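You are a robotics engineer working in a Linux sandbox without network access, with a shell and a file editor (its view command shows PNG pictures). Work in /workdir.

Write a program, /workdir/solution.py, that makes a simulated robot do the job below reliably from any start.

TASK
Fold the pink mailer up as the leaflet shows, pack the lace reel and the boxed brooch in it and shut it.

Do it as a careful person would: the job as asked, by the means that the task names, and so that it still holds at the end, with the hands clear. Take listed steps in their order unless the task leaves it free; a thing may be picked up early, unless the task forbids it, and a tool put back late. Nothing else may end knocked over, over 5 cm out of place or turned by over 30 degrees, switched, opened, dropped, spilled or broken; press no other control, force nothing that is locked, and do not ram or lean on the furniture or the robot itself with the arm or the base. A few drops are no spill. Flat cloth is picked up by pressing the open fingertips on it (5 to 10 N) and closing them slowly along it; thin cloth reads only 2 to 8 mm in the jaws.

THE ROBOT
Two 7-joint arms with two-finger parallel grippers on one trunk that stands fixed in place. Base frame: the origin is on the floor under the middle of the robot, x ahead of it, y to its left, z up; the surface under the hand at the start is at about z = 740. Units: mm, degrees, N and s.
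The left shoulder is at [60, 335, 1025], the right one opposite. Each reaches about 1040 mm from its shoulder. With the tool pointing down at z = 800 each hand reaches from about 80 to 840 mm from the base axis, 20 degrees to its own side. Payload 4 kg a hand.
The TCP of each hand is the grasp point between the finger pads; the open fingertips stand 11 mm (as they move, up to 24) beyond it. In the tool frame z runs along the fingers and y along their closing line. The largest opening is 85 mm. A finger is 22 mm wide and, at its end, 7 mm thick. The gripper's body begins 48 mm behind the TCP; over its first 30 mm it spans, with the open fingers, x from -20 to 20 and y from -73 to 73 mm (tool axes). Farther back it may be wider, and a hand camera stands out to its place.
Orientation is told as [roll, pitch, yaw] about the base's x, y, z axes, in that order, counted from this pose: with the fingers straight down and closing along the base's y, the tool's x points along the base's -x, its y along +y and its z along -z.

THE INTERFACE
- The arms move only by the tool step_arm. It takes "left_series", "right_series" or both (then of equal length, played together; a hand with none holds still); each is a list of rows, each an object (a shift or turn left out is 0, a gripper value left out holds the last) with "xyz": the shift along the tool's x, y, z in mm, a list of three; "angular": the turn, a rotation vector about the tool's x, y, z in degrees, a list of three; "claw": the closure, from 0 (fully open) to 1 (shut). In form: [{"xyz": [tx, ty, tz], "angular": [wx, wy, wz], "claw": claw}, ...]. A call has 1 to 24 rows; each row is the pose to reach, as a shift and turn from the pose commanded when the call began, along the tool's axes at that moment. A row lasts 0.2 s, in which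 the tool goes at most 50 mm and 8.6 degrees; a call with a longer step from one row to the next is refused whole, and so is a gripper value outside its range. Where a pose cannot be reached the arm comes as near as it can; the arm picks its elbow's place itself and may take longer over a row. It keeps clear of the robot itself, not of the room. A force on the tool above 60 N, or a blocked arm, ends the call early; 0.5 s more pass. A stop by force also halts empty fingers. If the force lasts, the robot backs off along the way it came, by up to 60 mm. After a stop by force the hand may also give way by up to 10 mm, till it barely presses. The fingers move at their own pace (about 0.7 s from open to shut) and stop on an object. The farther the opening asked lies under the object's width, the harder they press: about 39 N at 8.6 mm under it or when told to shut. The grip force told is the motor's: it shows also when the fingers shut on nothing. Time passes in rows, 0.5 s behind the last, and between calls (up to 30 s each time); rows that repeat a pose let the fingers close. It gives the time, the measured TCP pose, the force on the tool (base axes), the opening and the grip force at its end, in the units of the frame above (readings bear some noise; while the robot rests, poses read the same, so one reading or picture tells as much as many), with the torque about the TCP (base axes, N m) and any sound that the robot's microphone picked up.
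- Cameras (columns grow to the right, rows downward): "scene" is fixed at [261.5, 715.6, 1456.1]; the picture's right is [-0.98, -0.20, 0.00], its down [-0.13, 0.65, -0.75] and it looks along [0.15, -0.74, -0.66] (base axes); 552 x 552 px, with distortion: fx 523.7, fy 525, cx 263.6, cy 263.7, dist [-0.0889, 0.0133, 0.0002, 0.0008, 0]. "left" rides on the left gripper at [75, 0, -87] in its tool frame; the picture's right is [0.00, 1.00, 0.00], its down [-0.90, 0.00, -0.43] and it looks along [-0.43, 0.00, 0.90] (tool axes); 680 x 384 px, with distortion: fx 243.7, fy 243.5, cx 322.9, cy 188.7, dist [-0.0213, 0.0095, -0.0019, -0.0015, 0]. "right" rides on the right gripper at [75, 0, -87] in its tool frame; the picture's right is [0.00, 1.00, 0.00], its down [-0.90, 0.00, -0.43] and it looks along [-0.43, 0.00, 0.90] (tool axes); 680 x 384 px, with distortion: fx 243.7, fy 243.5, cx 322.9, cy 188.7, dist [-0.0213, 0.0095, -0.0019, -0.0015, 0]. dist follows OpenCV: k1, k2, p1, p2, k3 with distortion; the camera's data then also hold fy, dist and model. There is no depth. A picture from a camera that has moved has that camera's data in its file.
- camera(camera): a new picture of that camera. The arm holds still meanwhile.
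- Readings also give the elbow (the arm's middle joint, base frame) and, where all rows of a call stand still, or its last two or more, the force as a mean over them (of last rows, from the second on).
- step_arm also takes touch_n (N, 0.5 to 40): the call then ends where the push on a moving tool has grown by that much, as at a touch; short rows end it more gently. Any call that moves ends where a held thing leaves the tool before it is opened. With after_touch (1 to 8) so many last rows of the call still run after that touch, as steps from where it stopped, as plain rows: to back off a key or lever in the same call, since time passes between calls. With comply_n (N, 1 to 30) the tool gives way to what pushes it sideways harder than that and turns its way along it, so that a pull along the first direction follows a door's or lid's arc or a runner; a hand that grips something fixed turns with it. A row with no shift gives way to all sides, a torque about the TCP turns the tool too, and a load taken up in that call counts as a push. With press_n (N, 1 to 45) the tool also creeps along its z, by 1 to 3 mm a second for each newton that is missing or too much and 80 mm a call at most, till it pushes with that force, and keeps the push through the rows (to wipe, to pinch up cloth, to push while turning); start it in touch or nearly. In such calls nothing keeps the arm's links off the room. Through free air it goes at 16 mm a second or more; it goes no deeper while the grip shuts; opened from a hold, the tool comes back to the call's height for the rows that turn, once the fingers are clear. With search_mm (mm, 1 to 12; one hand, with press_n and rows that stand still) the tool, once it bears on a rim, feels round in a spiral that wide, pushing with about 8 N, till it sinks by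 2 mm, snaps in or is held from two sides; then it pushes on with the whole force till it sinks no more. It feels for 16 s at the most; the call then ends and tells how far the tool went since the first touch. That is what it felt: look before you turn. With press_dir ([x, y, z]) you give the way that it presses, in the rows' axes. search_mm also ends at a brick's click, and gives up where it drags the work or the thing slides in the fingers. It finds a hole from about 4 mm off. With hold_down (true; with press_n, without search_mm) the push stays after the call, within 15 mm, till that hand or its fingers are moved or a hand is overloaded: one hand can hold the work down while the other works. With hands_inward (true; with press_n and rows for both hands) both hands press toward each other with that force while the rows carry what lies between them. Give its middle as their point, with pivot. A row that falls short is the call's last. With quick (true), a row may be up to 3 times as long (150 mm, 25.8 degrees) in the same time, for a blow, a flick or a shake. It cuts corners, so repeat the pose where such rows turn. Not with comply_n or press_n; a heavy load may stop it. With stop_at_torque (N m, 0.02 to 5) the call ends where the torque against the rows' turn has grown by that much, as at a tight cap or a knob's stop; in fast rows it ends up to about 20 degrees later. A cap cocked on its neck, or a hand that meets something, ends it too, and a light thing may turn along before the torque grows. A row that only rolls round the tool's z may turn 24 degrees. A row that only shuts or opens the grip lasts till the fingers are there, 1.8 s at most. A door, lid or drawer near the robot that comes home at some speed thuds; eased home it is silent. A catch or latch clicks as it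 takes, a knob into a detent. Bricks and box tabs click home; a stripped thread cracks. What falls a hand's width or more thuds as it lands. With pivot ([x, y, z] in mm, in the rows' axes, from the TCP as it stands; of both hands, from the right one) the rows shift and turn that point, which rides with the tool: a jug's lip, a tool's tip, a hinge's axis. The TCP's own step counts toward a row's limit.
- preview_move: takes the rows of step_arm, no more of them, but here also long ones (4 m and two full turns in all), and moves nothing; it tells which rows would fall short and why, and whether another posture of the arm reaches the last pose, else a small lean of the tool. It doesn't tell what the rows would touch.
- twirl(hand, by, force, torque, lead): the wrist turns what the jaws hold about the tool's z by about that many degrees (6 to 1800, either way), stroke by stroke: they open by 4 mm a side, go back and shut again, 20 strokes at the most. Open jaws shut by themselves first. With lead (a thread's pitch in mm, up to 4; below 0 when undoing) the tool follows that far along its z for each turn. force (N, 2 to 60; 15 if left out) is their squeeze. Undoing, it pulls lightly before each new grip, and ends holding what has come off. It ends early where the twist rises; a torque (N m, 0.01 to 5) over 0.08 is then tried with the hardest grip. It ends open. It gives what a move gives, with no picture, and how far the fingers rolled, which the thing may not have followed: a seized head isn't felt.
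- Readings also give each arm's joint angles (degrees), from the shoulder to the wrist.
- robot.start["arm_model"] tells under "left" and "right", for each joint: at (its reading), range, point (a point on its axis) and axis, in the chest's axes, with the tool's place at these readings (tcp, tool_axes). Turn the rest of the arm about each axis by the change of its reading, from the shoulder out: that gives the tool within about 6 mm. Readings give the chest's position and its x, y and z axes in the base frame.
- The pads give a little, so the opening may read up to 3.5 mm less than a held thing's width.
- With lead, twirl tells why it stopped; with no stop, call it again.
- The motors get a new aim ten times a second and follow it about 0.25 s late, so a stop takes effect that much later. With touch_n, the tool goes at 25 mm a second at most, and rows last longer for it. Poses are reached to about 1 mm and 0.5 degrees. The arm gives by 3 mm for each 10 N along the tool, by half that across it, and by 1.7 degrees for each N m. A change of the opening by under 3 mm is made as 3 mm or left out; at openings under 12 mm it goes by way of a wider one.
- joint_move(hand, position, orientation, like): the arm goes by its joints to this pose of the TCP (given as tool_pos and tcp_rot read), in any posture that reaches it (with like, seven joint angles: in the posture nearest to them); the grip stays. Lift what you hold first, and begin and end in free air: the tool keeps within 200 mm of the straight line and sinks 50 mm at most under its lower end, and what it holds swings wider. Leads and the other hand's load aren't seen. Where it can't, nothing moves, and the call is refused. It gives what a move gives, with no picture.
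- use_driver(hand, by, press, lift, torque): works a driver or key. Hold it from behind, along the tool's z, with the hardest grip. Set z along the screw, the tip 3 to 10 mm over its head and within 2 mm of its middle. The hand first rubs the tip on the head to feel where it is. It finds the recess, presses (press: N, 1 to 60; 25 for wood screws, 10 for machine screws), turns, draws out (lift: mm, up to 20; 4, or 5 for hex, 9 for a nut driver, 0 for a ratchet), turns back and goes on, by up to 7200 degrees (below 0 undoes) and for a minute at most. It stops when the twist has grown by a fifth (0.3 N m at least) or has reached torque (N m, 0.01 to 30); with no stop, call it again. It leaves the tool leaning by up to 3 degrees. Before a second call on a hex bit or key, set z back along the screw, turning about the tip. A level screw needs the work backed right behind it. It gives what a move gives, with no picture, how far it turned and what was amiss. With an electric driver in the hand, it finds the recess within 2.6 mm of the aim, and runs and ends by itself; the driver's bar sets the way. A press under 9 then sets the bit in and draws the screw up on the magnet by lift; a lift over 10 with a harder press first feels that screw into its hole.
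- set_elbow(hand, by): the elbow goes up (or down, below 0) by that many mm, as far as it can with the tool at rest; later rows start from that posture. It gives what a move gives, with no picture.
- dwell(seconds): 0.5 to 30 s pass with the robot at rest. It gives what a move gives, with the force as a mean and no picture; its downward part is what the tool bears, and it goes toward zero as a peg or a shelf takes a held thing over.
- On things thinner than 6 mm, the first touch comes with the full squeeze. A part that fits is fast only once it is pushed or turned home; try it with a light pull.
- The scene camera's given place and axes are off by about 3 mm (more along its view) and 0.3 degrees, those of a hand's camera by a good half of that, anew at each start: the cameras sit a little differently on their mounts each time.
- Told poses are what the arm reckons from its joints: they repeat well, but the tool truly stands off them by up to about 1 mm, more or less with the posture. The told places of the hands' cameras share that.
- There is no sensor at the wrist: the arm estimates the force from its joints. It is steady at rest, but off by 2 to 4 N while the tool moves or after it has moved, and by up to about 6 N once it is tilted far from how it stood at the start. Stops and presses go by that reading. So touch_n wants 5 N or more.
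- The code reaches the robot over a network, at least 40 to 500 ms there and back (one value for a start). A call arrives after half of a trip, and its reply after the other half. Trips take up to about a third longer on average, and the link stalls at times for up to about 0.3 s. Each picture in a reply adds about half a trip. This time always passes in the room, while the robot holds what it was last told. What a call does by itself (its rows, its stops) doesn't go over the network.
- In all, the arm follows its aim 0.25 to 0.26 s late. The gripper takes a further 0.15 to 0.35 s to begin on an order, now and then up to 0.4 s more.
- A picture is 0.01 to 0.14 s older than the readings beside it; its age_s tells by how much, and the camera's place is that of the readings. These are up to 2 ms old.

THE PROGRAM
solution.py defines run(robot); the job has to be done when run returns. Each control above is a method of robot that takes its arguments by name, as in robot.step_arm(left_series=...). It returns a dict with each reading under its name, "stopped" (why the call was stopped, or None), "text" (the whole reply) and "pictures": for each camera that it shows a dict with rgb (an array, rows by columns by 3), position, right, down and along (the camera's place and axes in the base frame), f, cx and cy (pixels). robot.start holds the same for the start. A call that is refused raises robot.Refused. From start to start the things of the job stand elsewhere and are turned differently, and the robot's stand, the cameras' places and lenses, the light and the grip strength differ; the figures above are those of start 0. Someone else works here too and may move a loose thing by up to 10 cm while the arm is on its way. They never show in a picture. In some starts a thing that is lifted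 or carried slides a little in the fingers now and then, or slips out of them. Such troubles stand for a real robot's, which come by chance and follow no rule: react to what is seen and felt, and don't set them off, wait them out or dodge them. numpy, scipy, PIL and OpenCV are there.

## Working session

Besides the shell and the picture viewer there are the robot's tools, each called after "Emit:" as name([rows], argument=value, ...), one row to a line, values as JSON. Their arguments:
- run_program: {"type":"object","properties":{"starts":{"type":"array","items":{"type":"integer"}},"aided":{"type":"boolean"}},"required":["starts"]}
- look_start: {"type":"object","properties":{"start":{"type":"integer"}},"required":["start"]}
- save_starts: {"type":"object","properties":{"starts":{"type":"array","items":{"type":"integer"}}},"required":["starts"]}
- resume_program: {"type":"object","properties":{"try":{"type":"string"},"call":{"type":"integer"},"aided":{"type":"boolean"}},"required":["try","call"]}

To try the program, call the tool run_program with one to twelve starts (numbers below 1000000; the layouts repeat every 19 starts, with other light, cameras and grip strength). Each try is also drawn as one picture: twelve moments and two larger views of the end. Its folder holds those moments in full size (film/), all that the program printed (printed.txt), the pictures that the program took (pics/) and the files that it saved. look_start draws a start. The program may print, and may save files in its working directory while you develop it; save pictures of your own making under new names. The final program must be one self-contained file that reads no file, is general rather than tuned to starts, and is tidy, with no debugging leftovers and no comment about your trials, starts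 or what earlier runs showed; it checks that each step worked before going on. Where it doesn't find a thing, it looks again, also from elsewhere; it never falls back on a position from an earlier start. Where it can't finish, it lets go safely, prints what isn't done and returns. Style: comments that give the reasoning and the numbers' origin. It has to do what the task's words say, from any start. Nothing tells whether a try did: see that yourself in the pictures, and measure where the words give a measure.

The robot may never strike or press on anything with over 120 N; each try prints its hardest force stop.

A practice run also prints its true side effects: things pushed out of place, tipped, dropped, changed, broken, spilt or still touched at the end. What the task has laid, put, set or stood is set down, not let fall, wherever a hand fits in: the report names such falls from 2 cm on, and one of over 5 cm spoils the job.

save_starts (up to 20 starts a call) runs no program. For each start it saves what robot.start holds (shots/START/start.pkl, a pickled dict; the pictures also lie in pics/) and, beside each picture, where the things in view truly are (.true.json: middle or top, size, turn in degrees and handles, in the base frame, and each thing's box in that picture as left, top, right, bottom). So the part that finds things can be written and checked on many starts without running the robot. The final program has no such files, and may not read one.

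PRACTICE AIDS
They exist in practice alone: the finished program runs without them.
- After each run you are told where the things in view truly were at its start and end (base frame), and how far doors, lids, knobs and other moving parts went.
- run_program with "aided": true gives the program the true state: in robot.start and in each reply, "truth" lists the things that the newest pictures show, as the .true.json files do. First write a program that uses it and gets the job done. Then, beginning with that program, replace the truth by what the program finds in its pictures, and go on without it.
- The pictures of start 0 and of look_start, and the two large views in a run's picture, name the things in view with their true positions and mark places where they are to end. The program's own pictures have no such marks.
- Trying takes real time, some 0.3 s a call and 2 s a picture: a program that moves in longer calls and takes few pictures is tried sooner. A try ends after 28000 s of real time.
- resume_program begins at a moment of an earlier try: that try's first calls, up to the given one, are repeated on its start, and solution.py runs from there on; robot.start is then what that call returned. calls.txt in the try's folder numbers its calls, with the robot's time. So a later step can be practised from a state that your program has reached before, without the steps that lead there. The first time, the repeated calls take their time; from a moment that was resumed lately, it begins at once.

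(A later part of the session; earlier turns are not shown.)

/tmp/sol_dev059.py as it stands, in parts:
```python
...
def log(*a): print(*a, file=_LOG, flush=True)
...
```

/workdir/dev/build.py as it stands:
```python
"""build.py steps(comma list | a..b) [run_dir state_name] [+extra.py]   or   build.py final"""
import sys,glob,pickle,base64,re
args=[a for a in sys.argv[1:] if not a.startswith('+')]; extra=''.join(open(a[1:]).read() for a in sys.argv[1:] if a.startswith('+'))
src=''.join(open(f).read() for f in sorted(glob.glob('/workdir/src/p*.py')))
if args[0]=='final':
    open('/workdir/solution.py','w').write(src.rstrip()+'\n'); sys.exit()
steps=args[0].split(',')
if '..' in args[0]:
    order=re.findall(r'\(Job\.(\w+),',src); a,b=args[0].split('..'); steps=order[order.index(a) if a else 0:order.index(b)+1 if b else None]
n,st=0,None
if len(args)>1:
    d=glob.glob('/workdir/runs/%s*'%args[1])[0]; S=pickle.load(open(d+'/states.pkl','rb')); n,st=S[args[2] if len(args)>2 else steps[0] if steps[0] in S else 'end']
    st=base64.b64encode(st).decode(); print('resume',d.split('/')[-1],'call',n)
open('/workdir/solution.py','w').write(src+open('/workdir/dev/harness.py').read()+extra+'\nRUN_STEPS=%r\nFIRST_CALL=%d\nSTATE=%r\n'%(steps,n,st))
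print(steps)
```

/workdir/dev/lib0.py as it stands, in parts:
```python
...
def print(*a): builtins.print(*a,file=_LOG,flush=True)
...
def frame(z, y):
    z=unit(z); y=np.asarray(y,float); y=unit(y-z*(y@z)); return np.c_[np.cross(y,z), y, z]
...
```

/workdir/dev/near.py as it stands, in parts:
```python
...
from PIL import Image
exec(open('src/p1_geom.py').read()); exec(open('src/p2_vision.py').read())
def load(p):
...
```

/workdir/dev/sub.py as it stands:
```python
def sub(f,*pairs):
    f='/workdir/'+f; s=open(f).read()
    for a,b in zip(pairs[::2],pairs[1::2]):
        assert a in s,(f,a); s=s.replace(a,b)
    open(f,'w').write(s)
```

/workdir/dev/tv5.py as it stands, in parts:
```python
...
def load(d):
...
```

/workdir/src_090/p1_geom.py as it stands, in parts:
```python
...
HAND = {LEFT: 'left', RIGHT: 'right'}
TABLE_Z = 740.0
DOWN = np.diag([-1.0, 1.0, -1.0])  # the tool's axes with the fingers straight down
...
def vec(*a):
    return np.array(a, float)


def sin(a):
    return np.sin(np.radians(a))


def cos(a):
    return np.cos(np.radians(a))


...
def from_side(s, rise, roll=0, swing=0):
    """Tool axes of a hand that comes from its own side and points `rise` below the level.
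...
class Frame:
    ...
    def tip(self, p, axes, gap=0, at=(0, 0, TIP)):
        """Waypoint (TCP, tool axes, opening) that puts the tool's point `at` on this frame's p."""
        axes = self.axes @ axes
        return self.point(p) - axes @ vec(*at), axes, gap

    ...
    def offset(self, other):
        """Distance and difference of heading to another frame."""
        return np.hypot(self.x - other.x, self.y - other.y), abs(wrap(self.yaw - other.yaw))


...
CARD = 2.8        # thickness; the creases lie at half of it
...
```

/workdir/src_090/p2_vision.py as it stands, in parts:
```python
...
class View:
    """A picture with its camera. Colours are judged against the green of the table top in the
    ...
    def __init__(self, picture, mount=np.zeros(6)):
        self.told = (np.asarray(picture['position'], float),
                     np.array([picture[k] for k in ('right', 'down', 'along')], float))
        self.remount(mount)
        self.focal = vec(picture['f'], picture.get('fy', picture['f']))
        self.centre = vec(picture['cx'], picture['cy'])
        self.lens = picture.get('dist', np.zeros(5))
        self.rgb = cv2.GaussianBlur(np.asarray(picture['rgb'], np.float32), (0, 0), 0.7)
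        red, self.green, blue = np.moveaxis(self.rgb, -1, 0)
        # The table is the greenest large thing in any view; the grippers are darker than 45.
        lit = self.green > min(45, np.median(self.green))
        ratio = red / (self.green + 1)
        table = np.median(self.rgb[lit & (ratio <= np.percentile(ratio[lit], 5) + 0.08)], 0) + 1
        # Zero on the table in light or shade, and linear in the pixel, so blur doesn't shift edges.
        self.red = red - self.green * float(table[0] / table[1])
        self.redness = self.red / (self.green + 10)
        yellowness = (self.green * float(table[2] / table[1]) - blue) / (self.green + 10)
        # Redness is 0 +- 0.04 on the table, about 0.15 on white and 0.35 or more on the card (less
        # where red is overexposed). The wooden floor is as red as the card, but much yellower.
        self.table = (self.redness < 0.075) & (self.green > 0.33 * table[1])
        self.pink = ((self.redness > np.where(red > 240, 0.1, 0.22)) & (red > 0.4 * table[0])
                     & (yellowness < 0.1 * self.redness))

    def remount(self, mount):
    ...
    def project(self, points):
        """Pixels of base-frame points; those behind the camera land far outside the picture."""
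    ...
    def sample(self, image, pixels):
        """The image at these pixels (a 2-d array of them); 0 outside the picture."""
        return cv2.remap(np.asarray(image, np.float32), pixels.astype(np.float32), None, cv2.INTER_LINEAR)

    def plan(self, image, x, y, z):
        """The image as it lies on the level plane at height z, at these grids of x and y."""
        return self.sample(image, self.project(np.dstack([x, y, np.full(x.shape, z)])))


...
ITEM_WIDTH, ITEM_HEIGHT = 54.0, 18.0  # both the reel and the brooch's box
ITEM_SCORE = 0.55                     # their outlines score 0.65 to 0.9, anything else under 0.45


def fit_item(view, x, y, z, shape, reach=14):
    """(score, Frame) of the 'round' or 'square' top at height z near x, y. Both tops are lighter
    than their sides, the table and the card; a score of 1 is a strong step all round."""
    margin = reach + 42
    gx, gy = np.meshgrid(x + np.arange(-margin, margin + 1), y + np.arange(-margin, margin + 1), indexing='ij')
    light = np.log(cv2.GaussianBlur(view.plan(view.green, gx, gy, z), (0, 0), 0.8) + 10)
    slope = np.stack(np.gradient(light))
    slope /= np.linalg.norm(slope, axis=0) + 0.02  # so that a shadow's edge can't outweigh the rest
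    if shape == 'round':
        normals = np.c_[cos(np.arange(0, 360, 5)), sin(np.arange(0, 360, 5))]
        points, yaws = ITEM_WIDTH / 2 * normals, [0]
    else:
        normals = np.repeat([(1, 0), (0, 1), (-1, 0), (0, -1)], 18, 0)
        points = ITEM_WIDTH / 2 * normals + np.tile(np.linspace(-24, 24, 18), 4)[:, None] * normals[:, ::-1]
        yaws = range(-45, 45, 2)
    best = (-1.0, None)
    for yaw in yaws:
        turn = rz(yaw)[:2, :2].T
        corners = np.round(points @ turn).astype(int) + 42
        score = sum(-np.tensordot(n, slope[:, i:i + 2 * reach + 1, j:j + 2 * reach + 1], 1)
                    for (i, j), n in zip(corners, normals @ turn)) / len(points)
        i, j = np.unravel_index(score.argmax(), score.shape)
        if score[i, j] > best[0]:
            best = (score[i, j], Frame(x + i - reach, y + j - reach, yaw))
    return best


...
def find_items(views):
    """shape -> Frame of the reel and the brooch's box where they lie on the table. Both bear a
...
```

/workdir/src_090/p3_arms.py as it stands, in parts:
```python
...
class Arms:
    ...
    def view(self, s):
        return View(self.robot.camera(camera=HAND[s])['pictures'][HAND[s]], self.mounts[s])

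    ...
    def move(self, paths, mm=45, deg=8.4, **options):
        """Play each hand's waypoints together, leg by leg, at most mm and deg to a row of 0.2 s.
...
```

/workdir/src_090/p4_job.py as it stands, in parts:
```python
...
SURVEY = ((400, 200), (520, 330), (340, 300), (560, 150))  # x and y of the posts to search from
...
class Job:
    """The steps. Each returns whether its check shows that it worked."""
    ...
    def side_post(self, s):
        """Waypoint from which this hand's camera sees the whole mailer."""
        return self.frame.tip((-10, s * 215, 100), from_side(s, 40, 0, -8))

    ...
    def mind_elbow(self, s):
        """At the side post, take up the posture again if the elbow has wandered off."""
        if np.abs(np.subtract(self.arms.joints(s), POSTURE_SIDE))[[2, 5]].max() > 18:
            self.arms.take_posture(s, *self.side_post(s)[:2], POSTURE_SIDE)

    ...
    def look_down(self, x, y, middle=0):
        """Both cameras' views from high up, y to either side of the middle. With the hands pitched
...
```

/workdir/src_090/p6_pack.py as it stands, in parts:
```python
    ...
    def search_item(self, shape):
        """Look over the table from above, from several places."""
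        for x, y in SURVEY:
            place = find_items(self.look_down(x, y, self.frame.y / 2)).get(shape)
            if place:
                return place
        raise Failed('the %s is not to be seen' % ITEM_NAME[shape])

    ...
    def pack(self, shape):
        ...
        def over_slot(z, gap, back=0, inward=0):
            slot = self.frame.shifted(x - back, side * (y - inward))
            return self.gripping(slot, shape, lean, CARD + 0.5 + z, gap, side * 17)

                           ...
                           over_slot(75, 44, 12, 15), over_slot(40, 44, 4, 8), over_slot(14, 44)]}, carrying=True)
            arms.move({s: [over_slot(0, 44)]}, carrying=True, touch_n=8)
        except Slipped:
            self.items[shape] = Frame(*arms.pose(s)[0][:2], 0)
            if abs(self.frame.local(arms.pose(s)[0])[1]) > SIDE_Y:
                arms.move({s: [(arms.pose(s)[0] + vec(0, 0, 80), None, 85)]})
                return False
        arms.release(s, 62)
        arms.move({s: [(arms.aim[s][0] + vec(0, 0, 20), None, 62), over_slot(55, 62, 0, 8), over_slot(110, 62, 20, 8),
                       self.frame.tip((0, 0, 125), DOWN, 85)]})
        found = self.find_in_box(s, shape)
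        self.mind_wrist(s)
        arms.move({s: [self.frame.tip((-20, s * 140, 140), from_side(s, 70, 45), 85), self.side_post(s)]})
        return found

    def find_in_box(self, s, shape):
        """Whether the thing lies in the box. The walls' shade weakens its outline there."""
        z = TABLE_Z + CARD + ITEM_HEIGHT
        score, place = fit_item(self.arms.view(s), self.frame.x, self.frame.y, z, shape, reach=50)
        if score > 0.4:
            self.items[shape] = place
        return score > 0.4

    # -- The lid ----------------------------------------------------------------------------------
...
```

```bash
cd /workdir && cat > dev/tv13.py <<'E'
import sys; sys.argv=['x']
exec(open('/workdir/dev/tv5.py').read().split("def load")[0])
D=pickle.load(open('/workdir/v/items.pkl','rb'))
rng=np.random.default_rng(0)
def pic(f,level=None,c=None):
    p=json.load(open(f[:-4]+'.json')); a=np.array(Image.open(f).convert('RGB')).astype(float); p['rgb']=a
    if level:
        v=View(p); pts=c+np.array([[50*cos(t),50*sin(t),-9] for t in range(0,360,20)])
        g=np.percentile(v.sample(v.green,v.project(pts)[None]),75)
        p['rgb']=np.clip(a*level/g,0,255).round()
    return View(p)
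V={'green':lambda v:v.rgb[...,1],'red':lambda v:v.rgb[...,0],'mean':lambda v:v.rgb.mean(2),'rg':lambda v:v.rgb[...,:2].mean(2)}
import copy
for kind in ('spot','high','box'):
  for shape in ('round','square'):
    S=[d for d in D if d[:2]==(kind,shape)]
    S=[S[i] for i in rng.permutation(len(S))[:(40 if shape=='round' else 25)]]
    for level in (None,225,250,270):
        res={k:[] for k in V}
        for _,_,f,c,yaw in S:
            v=pic(f,level,c); ch={k:np.ascontiguousarray(fn(v)) for k,fn in V.items()}
            for k in V:
                v.green=ch[k]; sc,pl=fit_item(v,c[0],c[1],c[2]+9,shape,reach=14)
                res[k].append((sc,np.hypot(pl.x-c[0],pl.y-c[1])))
        print(kind,shape,level,' | '.join('%s %.2f %.2f %.2f e%.1f'%(k,*np.percentile(np.array(r)[:,0],[10,25,50]),np.percentile(np.array(r)[:,1],75)) for k,r in res.items()),flush=True)
d='/workdir/runs/091_start88/pics/'
for f in ('138_left','140_left','143_left','145_left'):
    v=pic(d+f+'.png'); ch={k:np.ascontiguousarray(fn(v)) for k,fn in V.items()}; t=f
    for k in V:
        v.green=ch[k]; sc,pl=fit_item(v,410,203,758,'round'); t+=' %s %.2f (%d %d)'%(k,sc,pl.x,pl.y)
    print(t)
E
time python dev/tv13.py
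```

```text
spot round None green 0.00 0.03 0.08 e17.8 | red 0.00 0.04 0.08 e17.7 | mean 0.00 0.03 0.08 e17.7 | rg 0.00 0.04 0.08 e17.7
spot round 225 green 0.00 0.04 0.07 e17.2 | red 0.00 0.03 0.06 e18.4 | mean 0.00 0.03 0.07 e18.0 | rg 0.00 0.04 0.07 e18.4
spot round 250 green 0.00 0.02 0.06 e15.3 | red 0.00 0.02 0.06 e18.4 | mean 0.00 0.03 0.06 e17.9 | rg 0.00 0.02 0.06 e17.3
spot round 270 green 0.00 0.00 0.06 e15.3 | red 0.00 0.00 0.06 e16.0 | mean 0.00 0.00 0.07 e16.9 | rg 0.00 0.00 0.06 e17.3
spot square None green 0.09 0.12 0.17 e18.4 | red 0.09 0.11 0.16 e18.4 | mean 0.09 0.12 0.17 e18.4 | rg 0.09 0.12 0.16 e18.4
spot square 225 green 0.08 0.11 0.15 e17.7 | red 0.08 0.10 0.14 e18.4 | mean 0.08 0.11 0.16 e17.7 | rg 0.08 0.11 0.15 e17.7
spot square 250 green 0.07 0.10 0.15 e18.4 | red 0.07 0.10 0.14 e17.7 | mean 0.07 0.10 0.15 e18.4 | rg 0.07 0.09 0.14 e18.4
spot square 270 green 0.06 0.08 0.14 e17.8 | red 0.05 0.08 0.13 e18.4 | mean 0.06 0.08 0.14 e18.4 | rg 0.06 0.08 0.14 e18.4
high round None green 0.82 0.83 0.85 e3.0 | red 0.83 0.84 0.86 e3.2 | mean 0.83 0.84 0.85 e3.0 | rg 0.83 0.83 0.86 e3.2
high round 225 green 0.68 0.71 0.75 e3.2 | red 0.64 0.70 0.76 e3.2 | mean 0.71 0.75 0.78 e3.2 | rg 0.66 0.71 0.76 e3.2
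high round 250 green 0.54 0.60 0.65 e3.2 | red 0.49 0.59 0.68 e3.2 | mean 0.61 0.66 0.70 e3.2 | rg 0.52 0.58 0.66 e3.2
high round 270 green 0.39 0.43 0.50 e3.2 | red 0.36 0.45 0.58 e3.2 | mean 0.50 0.55 0.61 e3.2 | rg 0.38 0.45 0.54 e3.2
high square None green 0.24 0.65 0.80 e4.5 | red 0.24 0.65 0.81 e4.5 | mean 0.24 0.65 0.80 e4.5 | rg 0.24 0.65 0.80 e4.5
high square 225 green 0.24 0.62 0.76 e4.5 | red 0.24 0.65 0.81 e4.5 | mean 0.24 0.64 0.79 e4.5 | rg 0.24 0.64 0.79 e4.5
high square 250 green 0.24 0.56 0.66 e5.0 | red 0.24 0.62 0.75 e4.5 | mean 0.24 0.61 0.73 e4.5 | rg 0.24 0.60 0.72 e4.5
high square 270 green 0.25 0.43 0.52 e5.0 | red 0.25 0.53 0.68 e4.5 | mean 0.24 0.57 0.65 e5.0 | rg 0.24 0.55 0.62 e4.5
box round None green 0.14 0.19 0.90 e17.2 | red 0.13 0.18 0.88 e17.0 | mean 0.13 0.19 0.89 e17.2 | rg 0.13 0.19 0.89 e17.0
box round 225 green 0.14 0.19 0.51 e17.0 | red 0.11 0.14 0.27 e14.6 | mean 0.13 0.18 0.48 e17.7 | rg 0.13 0.16 0.43 e17.0
box round 250 green 0.14 0.20 0.40 e17.2 | red 0.09 0.11 0.21 e14.6 | mean 0.13 0.17 0.37 e16.7 | rg 0.12 0.15 0.34 e16.3
box round 270 green 0.14 0.18 0.33 e16.7 | red 0.08 0.09 0.18 e14.3 | mean 0.12 0.16 0.33 e16.0 | rg 0.11 0.14 0.28 e15.8
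box square None green 0.30 0.35 0.90 e14.3 | red 0.26 0.29 0.78 e12.0 | mean 0.30 0.32 0.86 e14.3 | rg 0.28 0.30 0.86 e14.3
box square 225 green 0.30 0.34 0.82 e12.0 | red 0.22 0.23 0.63 e10.6 | mean 0.26 0.29 0.77 e12.0 | rg 0.23 0.26 0.76 e8.5
box square 250 green 0.29 0.32 0.73 e8.2 | red 0.22 0.22 0.60 e12.8 | mean 0.26 0.29 0.69 e9.4 | rg 0.22 0.24 0.68 e8.5
box square 270 green 0.28 0.31 0.67 e9.4 | red 0.21 0.22 0.56 e14.6 | mean 0.26 0.27 0.65 e8.5 | rg 0.21 0.24 0.64 e8.6
138_left green 0.53 (409 202) red 0.65 (409 202) mean 0.63 (409 202) rg 0.61 (409 202)
140_left green 0.76 (409 201) red 0.77 (409 201) mean 0.78 (409 201) rg 0.77 (409 201)
143_left green 0.65 (409 202) red 0.73 (410 202) mean 0.72 (410 202) rg 0.70 (410 202)
145_left green 0.70 (410 202) red 0.80 (410 202) mean 0.75 (410 202) rg 0.76 (410 202)/workdir/dev/tv13.py:10: RuntimeWarning: divide by zero encountered in divide
  p['rgb']=np.clip(a*level/g,0,255).round()
/workdir/dev/tv13.py:10: RuntimeWarning: invalid value encountered in divide
  p['rgb']=np.clip(a*level/g,0,255).round()
numpy/_core/fromnumeric.py:3860: RuntimeWarning: Mean of empty slice.
  return _methods._mean(a, axis=axis, dtype=dtype,
numpy/_core/_methods.py:136: RuntimeWarning: invalid value encountered in divide
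  ret = um.true_divide(

real	1m40.773s
user	1m40.298s
sys	0m0.488s
```

```bash
cd /workdir && cat > dev/tv13.py <<'E'
import sys; sys.argv=['x']
exec(open('/workdir/dev/tv5.py').read().split("def load")[0])
D=pickle.load(open('/workdir/v/items.pkl','rb'))
rng=np.random.default_rng(0)
def pic(f,level=None,c=None):
    p=json.load(open(f[:-4]+'.json')); a=np.array(Image.open(f).convert('RGB')).astype(float); p['rgb']=a
    if level:
        v=View(p); pts=c+np.array([[50*cos(t),50*sin(t),-9] for t in range(0,360,20)])
        g=np.percentile(v.sample(v.green,v.project(pts)[None]),75)
        p['rgb']=np.clip(a*level/g,0,255).round()
    return View(p)
def st(a,k): return (a+10)*((270-a)/200)**-k-10
V={'green':lambda v:v.rgb[...,1],'mean':lambda v:v.rgb.mean(2),'m.2':lambda v:st(v.rgb.mean(2),.2),'m.4':lambda v:st(v.rgb.mean(2),.4),'c.2':lambda v:st(v.rgb,.2).mean(2),'g.3':lambda v:st(v.rgb[...,1],.3)}
for kind in ('spot','high','box'):
  for shape in ('round','square'):
    S=[d for d in D if d[:2]==(kind,shape)]
    S=[S[i] for i in rng.permutation(len(S))]
    S=[d for d in S if fit_item(pic(d[2]),d[3][0],d[3][1],d[3][2]+9,shape,reach=6)[0]>0.55][:25]
    other='round' if shape=='square' else 'square'
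    for level in ((None,225,250,270) if kind!='box' else (None,200)):
        res={k:[] for k in V}
        for _,_,f,c,yaw in S:
            v=pic(f,level,c); ch={k:np.ascontiguousarray(fn(v)) for k,fn in V.items()}
            for k in V:
                v.green=ch[k]; sc,pl=fit_item(v,c[0],c[1],c[2]+9,shape,reach=10)
                neg=fit_item(v,c[0],c[1],c[2]+9,other,reach=14)[0] if not level else 0
                res[k].append((sc,np.hypot(pl.x-c[0],pl.y-c[1]),neg))
        print(kind,shape,len(S),level,' | '.join('%s %.2f %.2f e%.1f n%.2f'%(k,*np.percentile(np.array(r)[:,0],[5,50]),np.percentile(np.array(r)[:,1],90),np.max(np.array(r)[:,2])) for k,r in res.items()),flush=True)
d='/workdir/runs/091_start88/pics/'
for f in ('138_left','140_left','143_left','145_left'):
    v=pic(d+f+'.png'); ch={k:np.ascontiguousarray(fn(v)) for k,fn in V.items()}; t=f
    for k in V:
        v.green=ch[k]; sc,pl=fit_item(v,410,203,758,'round'); t+=' %s %.2f (%d %d)'%(k,sc,pl.x,pl.y)
    print(t)
E
time python dev/tv13.py 2>&1 | grep -v Warn
```

```text
spot round 25 None green 0.79 0.86 e4.1 n0.37 | mean 0.81 0.87 e4.1 n0.40 | m.2 0.86 0.90 e4.1 n0.41 | m.4 0.88 0.91 e4.1 n0.42 | c.2 0.86 0.90 e4.1 n0.41 | g.3 0.86 0.90 e4.1 n0.40
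spot round 25 225 green 0.77 0.80 e3.7 n0.00 | mean 0.79 0.82 e3.7 n0.00 | m.2 0.87 0.90 e4.1 n0.00 | m.4 0.91 0.93 e4.1 n0.00 | c.2 0.88 0.90 e3.7 n0.00 | g.3 0.89 0.91 e3.7 n0.00
spot round 25 250 green 0.65 0.68 e4.1 n0.00 | mean 0.71 0.75 e3.7 n0.00 | m.2 0.85 0.87 e3.7 n0.00 | m.4 0.89 0.91 e3.7 n0.00 | c.2 0.85 0.87 e3.7 n0.00 | g.3 0.83 0.87 e4.1 n0.00
spot round 25 270 green 0.46 0.53 e4.2 n0.00 | mean 0.58 0.65 e3.7 n0.00 | m.2 0.77 0.82 e3.7 n0.00 | m.4 0.84 0.88 e3.7 n0.00 | c.2 0.76 0.80 e3.7 n0.00 | g.3 0.60 0.67 e4.3 n0.00
spot square 25 None green 0.80 0.83 e4.1 n0.44 | mean 0.80 0.83 e4.1 n0.43 | m.2 0.83 0.85 e4.1 n0.45 | m.4 0.85 0.87 e4.1 n0.46 | c.2 0.83 0.85 e4.1 n0.45 | g.3 0.85 0.87 e4.1 n0.46
spot square 25 225 green 0.79 0.83 e4.1 n0.00 | mean 0.80 0.84 e4.1 n0.00 | m.2 0.86 0.88 e4.1 n0.00 | m.4 0.89 0.91 e4.1 n0.00 | c.2 0.86 0.89 e4.1 n0.00 | g.3 0.89 0.90 e4.1 n0.00
spot square 25 250 green 0.68 0.78 e4.1 n0.00 | mean 0.75 0.81 e4.1 n0.00 | m.2 0.85 0.89 e4.1 n0.00 | m.4 0.89 0.92 e4.1 n0.00 | c.2 0.85 0.89 e4.1 n0.00 | g.3 0.84 0.90 e4.1 n0.00
spot square 25 270 green 0.57 0.69 e4.3 n0.00 | mean 0.65 0.77 e4.1 n0.00 | m.2 0.76 0.87 e4.1 n0.00 | m.4 0.82 0.91 e4.1 n0.00 | c.2 0.76 0.87 e4.1 n0.00 | g.3 0.66 0.84 e4.3 n0.00
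high round 25 None green 0.80 0.85 e3.4 n0.46 | mean 0.82 0.86 e3.4 n0.48 | m.2 0.87 0.89 e3.4 n0.49 | m.4 0.89 0.91 e3.4 n0.50 | c.2 0.87 0.89 e3.4 n0.49 | g.3 0.88 0.90 e3.4 n0.48
high round 25 225 green 0.67 0.75 e3.7 n0.00 | mean 0.71 0.78 e3.7 n0.00 | m.2 0.85 0.88 e3.7 n0.00 | m.4 0.90 0.92 e3.2 n0.00 | c.2 0.85 0.88 e3.7 n0.00 | g.3 0.87 0.89 e3.2 n0.00
high round 25 250 green 0.52 0.65 e3.7 n0.00 | mean 0.60 0.71 e3.7 n0.00 | m.2 0.80 0.85 e3.2 n0.00 | m.4 0.87 0.90 e3.2 n0.00 | c.2 0.80 0.85 e3.2 n0.00 | g.3 0.80 0.86 e3.2 n0.00
high round 25 270 green 0.37 0.50 e4.1 n0.00 | mean 0.49 0.62 e4.3 n0.00 | m.2 0.73 0.80 e3.7 n0.00 | m.4 0.82 0.87 e3.2 n0.00 | c.2 0.71 0.80 e3.7 n0.00 | g.3 0.65 0.78 e3.9 n0.00
high square 21 None green 0.65 0.81 e4.5 n0.46 | mean 0.65 0.82 e4.5 n0.46 | m.2 0.67 0.85 e4.5 n0.53 | m.4 0.68 0.87 e4.5 n0.57 | c.2 0.67 0.85 e4.5 n0.54 | g.3 0.68 0.86 e4.5 n0.57
high square 21 225 green 0.62 0.78 e4.5 n0.00 | mean 0.64 0.80 e4.5 n0.00 | m.2 0.70 0.88 e4.5 n0.00 | m.4 0.72 0.92 e4.5 n0.00 | c.2 0.70 0.88 e4.5 n0.00 | g.3 0.70 0.90 e4.5 n0.00
high square 21 250 green 0.57 0.67 e4.5 n0.00 | mean 0.61 0.74 e4.5 n0.00 | m.2 0.68 0.86 e4.5 n0.00 | m.4 0.71 0.90 e4.5 n0.00 | c.2 0.68 0.86 e4.5 n0.00 | g.3 0.68 0.86 e4.5 n0.00
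high square 21 270 green 0.49 0.54 e4.5 n0.00 | mean 0.57 0.65 e4.5 n0.00 | m.2 0.66 0.82 e4.5 n0.00 | m.4 0.70 0.88 e4.5 n0.00 | c.2 0.66 0.82 e4.5 n0.00 | g.3 0.64 0.77 e4.5 n0.00
box round 25 None green 0.87 0.91 e3.8 n0.57 | mean 0.86 0.90 e3.8 n0.55 | m.2 0.87 0.91 e3.8 n0.55 | m.4 0.88 0.92 e3.8 n0.56 | c.2 0.87 0.91 e3.8 n0.55 | g.3 0.89 0.92 e3.8 n0.59
box round 25 200 green 0.53 0.82 e3.8 n0.00 | mean 0.52 0.77 e3.8 n0.00 | m.2 0.69 0.87 e3.8 n0.00 | m.4 0.75 0.89 e3.8 n0.00 | c.2 0.67 0.87 e3.8 n0.00 | g.3 0.74 0.91 e4.1 n0.00
box square 25 None green 0.89 0.91 e3.6 n0.50 | mean 0.84 0.89 e4.0 n0.48 | m.2 0.85 0.90 e4.0 n0.49 | m.4 0.86 0.91 e4.0 n0.51 | c.2 0.85 0.90 e4.0 n0.49 | g.3 0.91 0.92 e3.8 n0.53
box square 25 200 green 0.87 0.90 e3.4 n0.00 | mean 0.81 0.86 e3.6 n0.00 | m.2 0.87 0.91 e3.8 n0.00 | m.4 0.89 0.93 e3.8 n0.00 | c.2 0.86 0.91 e4.0 n0.00 | g.3 0.93 0.94 e3.6 n0.00
138_left green 0.53 (409 202) mean 0.63 (409 202) m.2 0.80 (409 202) m.4 0.86 (409 202) c.2 0.80 (409 202) g.3 0.73 (409 202)
140_left green 0.76 (409 201) mean 0.78 (409 201) m.2 0.88 (409 201) m.4 0.92 (409 201) c.2 0.88 (409 201) g.3 0.90 (409 201)
143_left green 0.65 (409 202) mean 0.72 (410 202) m.2 0.86 (410 202) m.4 0.90 (410 202) c.2 0.86 (410 202) g.3 0.85 (409 202)
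145_left green 0.70 (410 202) mean 0.75 (410 202) m.2 0.85 (410 202) m.4 0.89 (410 202) c.2 0.86 (410 202) g.3 0.86 (410 202)
real	2m24.521s
user	2m23.110s
sys	0m1.328s
```

```bash
cd /workdir && python - <<'E'
exec(open('dev/sub.py').read())
sub('src/p2_vision.py',
"""        # where red is overexposed). The wooden floor is as red as the card, but much yellower.
""",
"""        # where red is overexposed). The wooden floor is as red as the card, but much yellower; and
        # where green is overexposed too, the table turns white.
""",
"""                     & (yellowness < 0.1 * self.redness))
""",
"""                     & (yellowness < 0.1 * self.redness) & (self.green < 248))
""",
"""ITEM_SCORE = 0.55                     # their outlines score 0.65 to 0.9, anything else under 0.45
""",
"""ITEM_SCORE = 0.6                      # their outlines score 0.65 to 0.9, anything else under 0.55
""",
"""    light = np.log(cv2.GaussianBlur(view.plan(view.green, gx, gy, z), (0, 0), 0.8) + 10)
""",
"""    grey = cv2.GaussianBlur(view.plan(view.rgb.mean(2), gx, gy, z), (0, 0), 0.8)
    light = np.log(grey + 10) - 0.2 * np.log(270 - grey)  # the second term brings out steps near white
""")
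sub('src/p6_pack.py',
'''        """Look over the table from above, from several places."""
        for x, y in SURVEY:
            place = find_items(self.look_down(x, y, self.frame.y / 2)).get(shape)
            if place:
                return place
''',
'''        """Look over the table from above, from several places. Then both hands go back round the
        upright lid to their posts: over the box, one would be in the other's way."""
        for x, y in SURVEY:
            place = find_items(self.look_down(x, y, self.frame.y / 2)).get(shape)
            if place:
                self.arms.move({s: [self.frame.tip((-10, s * 215, 260), from_side(s, 70, 45)), self.side_post(s)]
                                for s in HAND})
                for s in HAND:
                    self.mind_elbow(s)
                return place
''')
E
cat dev/inbox.py
cat > dev/tv14.py <<'E'
import glob,json,pickle,sys,numpy as np
from PIL import Image
def mod(p):
    g={}; exec(''.join(open(f).read() for f in sorted(glob.glob('/workdir/%s/p*.py'%p))),g); return g
O,N=mod('src_090'),mod('src')
def pic(f,level=None):
    p=json.load(open(f[:-4]+'.json')); a=np.array(Image.open(f).convert('RGB')).astype(float)
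    if level: a=np.clip(a*level/np.percentile(a[:220,:,1],75),0,255).round()
    p['rgb']=a; return p
for d in sorted(glob.glob('/workdir/runs/09[01]*')+glob.glob('/workdir/runs/08[4]*')):
    fs=sorted(f for f in glob.glob(d+'/pics/*.png') if not f.split('/')[-1].startswith('000'))[:2]
    ref=O['find_items']([O['View'](pic(f)) for f in fs]); t=d[-7:]
    for level in (None,240):
      for M in (O,N):
        V=[M['View'](pic(f,level)) for f in fs]; r=M['find_items'](V); b=M['find_blank'](V); e=M['find_table_edge'](V)
        if M is O and not level: b0,e0=b,e
        t+=' | '+' '.join('%.0f'%r[k].offset(ref[k])[0] if k in r and k in ref else '-' for k in ('round','square'))+' b%s e%s'%('-' if not b else '%.0f'%b.offset(b0)[0],'-' if e is None else '%.0f'%(e[1]-e0[1]))
    print(t,flush=True)
E
time python dev/tv14.py
```

```text
import glob,json,sys,numpy as np
from PIL import Image,ImageDraw
tiles=[]
for d in sorted(sum((glob.glob('runs/%s_*'%p) for p in sys.argv[1:]),[])):
    fs=sorted(f for f in glob.glob(d+'/pics/*.json') if 'scene' not in f and 'true' not in f)
    # the look into the box: hand straight down, TCP about 149 mm above the table
    c=[]
    for f in fs:
        j=json.load(open(f))
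        if abs(j['position'][2]-(740+149+87))<3 and abs(j['along'][2]+0.9)<0.02: c.append(f)
    im=Image.open(c[-1][:-5]+'.png').convert('RGB').crop((200,60,460,280)) if c else Image.new('RGB',(260,220))
    ImageDraw.Draw(im).text((4,4),d.split('_')[-1]+' n=%d'%len(c),fill=(255,255,0)); tiles.append(im)
W=5; M=Image.new('RGB',(260*W,220*((len(tiles)+W-1)//W)))
for i,t in enumerate(tiles): M.paste(t,(260*(i%W),220*(i//W)))
M.save('v/inbox.png')
start63 | 0 - b0 e0 | 0 - b0 e0 | - - b- e-0 | 1 - b- e-0
start64 | 0 0 b0 e0 | 0 0 b0 e0 | - - b- e-1 | 0 - b- e-1
start65 | 0 0 b0 e0 | 0 0 b0 e0 | 1 1 b- e0 | 1 1 b- e0
start67 | 0 - b0 e0 | 0 - b0 e0 | - - b0 e0 | 4 - b- e0
start70 | 0 - b0 e0 | 0 - b0 e0 | - - b- e0 | - - b- e0
start71 | 0 0 b0 e0 | 1 0 b0 e0 | - - b- e-1 | - - b- e-1
start72 | 0 0 b0 e0 | 0 0 b0 e0 | - - b- e-1 | 7 - b- e-1
start73 | 0 0 b0 e0 | 0 0 b0 e0 | 0 - b- e-0 | 0 324 b- e-0
start78 | 0 0 b0 e0 | 0 0 b0 e0 | 0 0 b0 e-0 | 0 0 b0 e-0
start80 | 0 0 b0 e0 | 0 0 b0 e0 | - - b- e-1 | - - b- e-1
start74 | 0 0 b0 e0 | 0 0 b0 e0 | 0 0 b5 e-0 | 0 0 b5 e-0
start75 | 0 0 b0 e0 | 0 0 b0 e0 | 1 - b- e0 | 1 0 b- e0
start76 | 0 0 b0 e0 | 0 0 b0 e0 | 4 1 b0 e0 | 5 0 b0 e0
start77 | 0 0 b0 e0 | 1 0 b0 e0 | 1 0 b- e-0 | 1 0 b- e-0
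start79 | 0 0 b0 e0 | 0 0 b0 e0 | - - b- e-1 | 0 3 b- e-1
start83 | 0 - b0 e0 | 0 - b0 e0 | - - b- e-1 | 3 - b- e-1
start85 | 0 0 b0 e0 | 0 0 b0 e0 | 1 1 b- e0 | 1 0 b- e0
start89 | 0 - b0 e0 | 0 - b0 e0 | - - b- e-0 | 0 - b- e-0
start97 | 0 0 b0 e0 | 0 0 b0 e0 | 0 0 b0 e0 | 0 0 b0 e0
start99 | 0 0 b0 e0 | 0 1 b0 e0 | - - b- e-1 | - - b- e-1
start81 | 0 0 b0 e0 | 0 0 b0 e0 | - 1 b- e0 | 2 0 b- e0
start82 | 0 - b0 e0 | 0 - b0 e0 | - - b- e-1 | 0 - b- e-1
start84 | 0 0 b0 e0 | 0 0 b0 e0 | - 0 b- e-0 | 9 0 b- e-0
start86 | 0 - b0 e0 | 0 - b0 e0 | - - b- e-0 | 6 - b- e-0
start87 | 0 0 b0 e0 | 0 9 b0 e0 | - - b- e-1 | 1 - b- e-1
start88 | 0 0 b0 e0 | 5 0 b0 e0 | 5 0 b- e-0 | 5 0 b- e-0
start90 | 0 0 b0 e0 | 0 0 b0 e0 | - - b- e-1 | - - b- e-1
start91 | 0 0 b0 e0 | 0 0 b0 e0 | - - b- e-1 | 4 - b- e-1
start92 | 0 0 b0 e0 | 0 0 b0 e0 | 0 - b0 e0 | 0 - b0 e0
real	8m49.424s
user	8m37.968s
sys	0m13.197s
```

```bash
cd /workdir && cat > dev/tv15.py <<'E'
import sys; sys.argv=['x']
exec(open('/workdir/dev/tv5.py').read().split("def load")[0])
for d in sorted(glob.glob('/workdir/runs/09[01]*')+glob.glob('/workdir/runs/08[49]*')):
    c=[]
    for f in sorted(f for f in glob.glob(d+'/pics/*.json') if 'scene' not in f and 'true' not in f):
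        j=json.load(open(f))
        if abs(j['position'][2]-(740+149+87))<3 and abs(j['along'][2]+0.9)<0.02:
            j['rgb']=np.array(Image.open(f[:-5]+'.png').convert('RGB')); c.append(View(j))
    if len(c)!=2: continue
    F=lambda v,s: fit_item(v,v.position[0]+75,v.position[1],740+CARD+18,s,reach=50)[0]
    print(d[-7:],'%.2f %.2f absent %.2f;'%(F(c[0],'round'),F(c[1],'square'),F(c[0],'square')),end=' ')
E
python dev/tv15.py
```

```text
start63 0.91 0.89 absent 0.61; start64 0.91 0.91 absent 0.59; start65 0.90 0.90 absent 0.53; start67 0.91 0.90 absent 0.62; start70 0.92 0.90 absent 0.61; start71 0.92 0.91 absent 0.63; start72 0.91 0.90 absent 0.61; start73 0.90 0.82 absent 0.55; start78 0.87 0.82 absent 0.50; start80 0.90 0.90 absent 0.60; start11 0.92 0.91 absent 0.59; start16 0.91 0.89 absent 0.51; start17 0.89 0.78 absent 0.51; _start4 0.93 0.89 absent 0.61; _start7 0.92 0.91 absent 0.63; _start9 0.88 0.87 absent 0.49; start74 0.88 0.87 absent 0.47; start75 0.91 0.90 absent 0.62; start76 0.89 0.88 absent 0.49; start77 0.92 0.91 absent 0.66; start79 0.92 0.90 absent 0.60; start83 0.91 0.91 absent 0.59; start85 0.87 0.87 absent 0.48; start89 0.92 0.89 absent 0.60; start97 0.86 0.81 absent 0.51; start99 0.93 0.91 absent 0.61; start81 0.92 0.90 absent 0.59; start82 0.91 0.90 absent 0.62; start84 0.91 0.90 absent 0.57; start86 0.91 0.90 absent 0.62; start87 0.91 0.89 absent 0.59; start90 0.92 0.90 absent 0.63; start91 0.91 0.89 absent 0.60; start92 0.90 0.85 absent 0.50; 
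```

```bash
cd /workdir && python - <<'E'
exec(open('dev/sub.py').read())
sub('src/p6_pack.py',
'''        arms.move({s: [(arms.aim[s][0] + vec(0, 0, 20), None, 62), over_slot(55, 62, 0, 8), over_slot(110, 62, 20, 8),
                       self.frame.tip((0, 0, 125), DOWN, 85)]})
''',
'''        arms.move({s: [(arms.aim[s][0] + vec(0, 0, 20), None, 62), over_slot(55, 62, 0, 8), over_slot(110, 62, 20, 8)]})
''',
'''        """Whether the thing lies in the box. The walls' shade weakens its outline there."""
        z = TABLE_Z + CARD + ITEM_HEIGHT
        score, place = fit_item(self.arms.view(s), self.frame.x, self.frame.y, z, shape, reach=50)
        if score > 0.4:
            self.items[shape] = place
        return score > 0.4
''',
'''        """Whether the thing lies in the box, seen from up to three places. Its outline scores 0.78 or
        more there, and the corners of the bare floor up to 0.66."""
        z = TABLE_Z + CARD + ITEM_HEIGHT
        for y in (0, s * 30, -s * 30):
            self.arms.move({s: [self.frame.tip((0, y, 125), DOWN, 85)]})
            score, place = fit_item(self.arms.view(s), self.frame.x, self.frame.y, z, shape, reach=50)
            if score > 0.7:
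                self.items[shape] = place
                return True
        return False
''')
E
cat > dev/x_search.py <<'E'

_spot, _fi, _fit2 = Job.spot_item, find_items, fit_item
FORCED, SKIP, BOX = set(), [0], [0]
def spot_item(self, s, shape):
    if shape in FORCED: return _spot(self, s, shape)
    FORCED.add(shape); SKIP[0] = 0 if shape == 'round' else 3
    self.items[shape] = self.search_item(shape); return None
Job.spot_item = spot_item
def find_items(views):
    r = _fi(views); log('   search', {k: vec(v.x, v.y, v.yaw) for k, v in r.items()}); LASTR.update(r)
    if SKIP[0] > 0: SKIP[0] -= 1; return {}
    return LASTR
LASTR = {}
def fit_item(view, x, y, z, shape, reach=14):
    r = _fit2(view, x, y, z, shape, reach)
    if z > TABLE_Z + ITEM_HEIGHT + 1:
        BOX[0] += 1
        if BOX[0] % 3: return 0.5, r[1]
    return r
E
python dev/build.py pack_reel..hold_lid 092 pack_reel +dev/x_search.py
```

```text
resume 092_start88 call 111
['pack_reel', 'pack_brooch', 'hold_lid']
```

Emit:
resume_program(try="092_start88", call=111, aided=true)

```text
start 88: the program ran to its end; ended at 369 s after 64 calls; force stops 0; side effects: mailer lid is still touched; mailer right dust is still touched; picture: runs/095_start88/film.png
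truly, at the start (base frame, mm): pink mailer middle [390.0, -80.0, 741.0], turned -104.0 degrees; lace reel middle [410.0, 203.0, 749.0], turned -142.0 degrees; pink mailer inside top [394.0, -81.0, 743.0], turned -104.0 degrees; boxed brooch middle [384.0, -476.0, 749.0], turned -106.0 degrees; pink mailer left inner wall middle [434.0, 99.0, 741.0], turned to -0.0 degrees (shut 90.0, open 0.0); pink mailer left wall top middle [426.0, 66.0, 741.0], turned to -0.0 degrees (shut 90.0, open 0.0); pink mailer left outer wall middle [418.0, 32.0, 741.0], turned to -0.0 degrees (shut 90.0, open 0.0); pink mailer right back ear middle [444.0, -199.0, 741.0], turned to 0.0 degrees (shut 90.0, open 0.0); pink mailer left back ear middle [494.0, 0.0, 741.0], turned to 0.0 degrees (shut 90.0, open 0.0); pink mailer right lid wing middle [526.0, -212.0, 741.0], turned to 0.0 degrees (shut 90.0, open 0.0); pink mailer right inner wall middle [345.0, -258.0, 741.0], turned to -0.0 degrees (shut 90.0, open 0.0); pink mailer right wall top middle [353.0, -225.0, 741.0], turned to -0.0 degrees (shut 90.0, open 0.0); pink mailer left front ear middle [336.0, 40.0, 741.0], turned to -0.0 degrees (shut 90.0, open 0.0); pink mailer right outer wall middle [362.0, -191.0, 741.0], turned to -0.0 degrees (shut 90.0, open 0.0); pink mailer left lid wing middle [572.0, -27.0, 741.0], turned to 0.0 degrees (shut 90.0, open 0.0); pink mailer back wall middle [470.0, -100.0, 741.0], turned to -0.0 degrees (shut 90.0, open 0.0)
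truly, at the end (base frame, mm): pink mailer middle [429.0, -120.0, 742.0], turned -90.0 degrees; lace reel middle [447.0, -93.0, 752.0], turned -142.0 degrees; pink mailer inside top [433.0, -120.0, 744.0], turned -90.0 degrees; boxed brooch middle [418.0, -152.0, 753.0], turned -90.0 degrees; pink mailer right lid wing middle [481.0, -215.0, 854.0], turned to 0.5 degrees (shut 90.0, open 0.0); pink mailer right wall top middle [429.0, -200.0, 805.0], turned to 93.2 degrees (shut 90.0, open 0.0); pink mailer lid middle [482.0, -120.0, 854.0], turned to 1.7 degrees (shut 90.0, open 0.0); pink mailer right back ear middle [458.0, -200.0, 772.0], turned to 89.4 degrees (shut 90.0, open 0.0); pink mailer right inner wall middle [429.0, -196.0, 774.0], turned to 86.2 degrees (shut 90.0, open 0.0); pink mailer right outer wall middle [429.0, -203.0, 774.0], turned to 89.6 degrees (shut 90.0, open 0.0); pink mailer tuck flap middle [481.0, -120.0, 932.0], turned to -0.0 degrees (shut 90.0, open 0.0); pink mailer right front ear middle [400.0, -200.0, 773.0], turned to 89.4 degrees (shut 90.0, open 0.0); pink mailer back wall middle [481.0, -120.0, 773.0], turned to 89.3 degrees (shut 90.0, open 0.0); pink mailer left lid wing middle [482.0, -25.0, 854.0], turned to 0.1 degrees (shut 90.0, open 0.0); pink mailer front wall middle [377.0, -119.0, 774.0], turned to 89.4 degrees (shut 90.0, open 0.0); pink mailer left wall top middle [430.0, -40.0, 805.0], turned to 90.6 degrees (shut 90.0, open 0.0)
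truly, parts that move: pink mailer left inner wall turns from 90 (shut) to 0 (open) degrees: -0 at the start, -0 to 108.6 on the way, 88.7 at the end; pink mailer left wall top turns from 90 (shut) to 0 (open) degrees: -0 at the start, -0 to 99.3 on the way, 90.6 at the end; pink mailer left outer wall turns from 90 (shut) to 0 (open) degrees: -0 at the start, -0 to 90.3 on the way, 89.6 at the end; pink mailer right back ear turns from 90 (shut) to 0 (open) degrees: 0 at the start, 0 to 163 on the way, 89.4 at the end; pink mailer left back ear turns from 90 (shut) to 0 (open) degrees: 0 at the start, -0.5 to 162.3 on the way, 89.4 at the end; pink mailer right lid wing turns from 90 (shut) to 0 (open) degrees: 0 at the start, 0 to 0.5 on the way, 0.5 at the end; pink mailer right inner wall turns from 90 (shut) to 0 (open) degrees: -0 at the start, -0 to 111.4 on the way, 86.2 at the end; pink mailer right wall top turns from 90 (shut) to 0 (open) degrees: -0 at the start, -0 to 98.9 on the way, 93.2 at the end
```

```bash
cd /workdir && dev/L 095
```

```text
/workdir/runs/095_start88
112 t264 pick_up:1264 l F-2,-1,-2 e2 g85 [428 -120 0 t0] bw=89 fw=89 lbe=89 lfe=89 liw=89 low=90 lwt=91 rbe=89 rfe=89 riw=86 row=90 rwt=93  
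113 t268 look_down:743 l F-1,-2,-1 e2 g85 r F-2,-2,0 e2 g85    
   search {'square': array([ 385., -475.,  -15.]), 'round': array([410., 205.,   0.])}
116 t275 search_item:1253 l F-1,-2,-1 e1 g0 r F2,0,2 e1 g0    
117 t277 take_posture:627 l F-2,0,-2 e1 g0 J[ 19  40  31 130  94 -70 -16] r F1,-1,3 e1 g0    
!! pack_reel did not work
118 t280 pick_up:1264 l F-2,-2,0 e1 g85    
   fit round 0.75 [412. 203.   0.] [410.0, 203.0, 749.0]
120 t282 <genexpr>:1271 l F-2,0,-1 e0 g85    
122 t284 <genexpr>:1271 l F-1,-1,1 e1 g85 J[ 30  34   5 137 144   8  10]    
124 t287 pick_up:1274 l F-1,-1,1 e0 g54 J[ 30  34   5 137 144   8  10]    
   sight [ 0.7  1.  -0.4] +- [0.5 0.4 0.4] n96 
126 t290 pack:1303 l F0,-2,-1 e0 g54    
127 t292 pack:1306 l F0,-2,2 e1 g54 [429 -120 0 t0]   
128 t293 pack:1312 l F-1,-3,0 e1 g62    
129 t294 pack:1313 l F-2,-1,-1 e1 g62    
130 t296 find_in_box:1324 l F0,1,1 e1 g85    
   fit round 0.92 [447.8 -94.    0. ] [447.0, -94.0, 752.0]
132 t298 find_in_box:1324 l F0,-1,1 e1 g85    
   fit round 0.90 [447.8 -93.    0. ] [447.0, -94.0, 752.0]
134 t299 find_in_box:1324 l F0,-1,-1 e1 g85    
   fit round 0.93 [447.8 -93.    0. ] [447.0, -94.0, 752.0]
136 t303 pack:1316 l F-1,-1,-1 e1 g0    
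    lace reel true [18. 26. 12.] -142.0 0 seen [18.8 26.1  0. ] 0.0
    boxed brooch true [ -45. -356.    9.] -106.0 0 seen [ -41.2 -359.3    0. ] -15.0
137 t307 pick_up:1264 r F0,-1,0 e2 g85    
138 t311 look_down:743 l F0,0,0 e1 g85 r F0,-1,-1 e2 g85    
   search {'square': array([ 385., -475.,  -15.])}
141 t318 look_down:743 l F-1,-1,-1 e1 g85 r F-1,-2,0 e1 g85    
   search {'square': array([ 385., -475.,  -15.])}
144 t324 look_down:743 l F-1,-1,0 e1 g85 r F0,0,0 e2 g85 J[ 28  13  41 100 175 -87  15]    
   search {'square': array([ 385., -475.,  -15.])}
147 t329 look_down:743 l F-1,-1,0 e1 g85 J[  32   53   38   33  146 -117  -13] r F0,-1,-1 e1 g85    
   search {'square': array([ 385., -475.,  -15.])}
150 t336 search_item:1253 l F0,-2,-2 e1 g0 r F0,-1,1 e1 g0    
!! pack_brooch did not work
151 t339 pick_up:1264 r F0,0,0 e2 g85    
   fit square 0.87 [ 385. -475.  -15.] [384.0, -476.0, 749.0]
153 t341 <genexpr>:1271 r F-1,-2,2 e1 g85    
155 t343 <genexpr>:1271 r F-1,-1,1 e2 g85    
157 t345 pick_up:1274 r F-1,-1,1 e1 g54    
   sight [0.1 2.3 0.2] +- [0.6 0.4 0.5] n87 
159 t349 pack:1303 r F-1,-1,0 e0 g54    
160 t350 pack:1306 r F0,0,0 e0 g54    
161 t351 pack:1312 r F0,-1,1 e0 g62    
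162 t353 pack:1313 r F0,-1,-1 e1 g62    
163 t354 find_in_box:1324 r F0,-1,0 e0 g85    
   fit square 0.91 [ 417.8 -151.    -1. ] [417.0, -152.0, 752.0]
165 t355 find_in_box:1324 r F2,0,2 e1 g85    
   fit square 0.91 [ 417.8 -151.    -1. ] [417.0, -152.0, 752.0]
167 t358 find_in_box:1324 r F-1,0,0 e1 g85    
   fit square 0.92 [ 418.8 -151.    -1. ] [417.0, -152.0, 752.0]
169 t362 pack:1316 r F1,-1,3 e1 g0    
    lace reel true [18. 26. 12.] -142.0 0 seen [18.8 26.1  0. ] 0.0
    boxed brooch true [-12. -32.  12.] -90.0 0 seen [ -9.8 -32.1   0. ] -1.0
170 t362 hold_lid:1344 l F0,-2,-1 e0 g0 r F1,-1,3 e2 g0    
   sight [ 1.  1. -1.] +- [0.3 0.4 0.3] n119 l 4(0)
173 t365 hold_lid:1348 r F1,2,2 e1 g36    
174 t367 hold_lid:1349 r F1,2,1 e1 g3    
175 t368 hold_lid:1353 r F0,0,15 e1 g3 z119.0 G34 [429 -120 0 t1] l=2  
ALL DONE bw=89 fw=89 l=2 lbe=89 lfe=89 liw=89 llw=0 low=90 lwt=91 rbe=89 rfe=89 riw=86 rlw=0 row=90 rwt=93 tf=-0
```

```bash
cd /workdir && python dev/build.py final && awk 'length>120' solution.py | wc -l && cp solution.py cand_096.py && rm -rf src_096 && cp -r src src_096 && diff cand_090.py solution.py | grep -c '^[<>]'
```

```text
0
34
```

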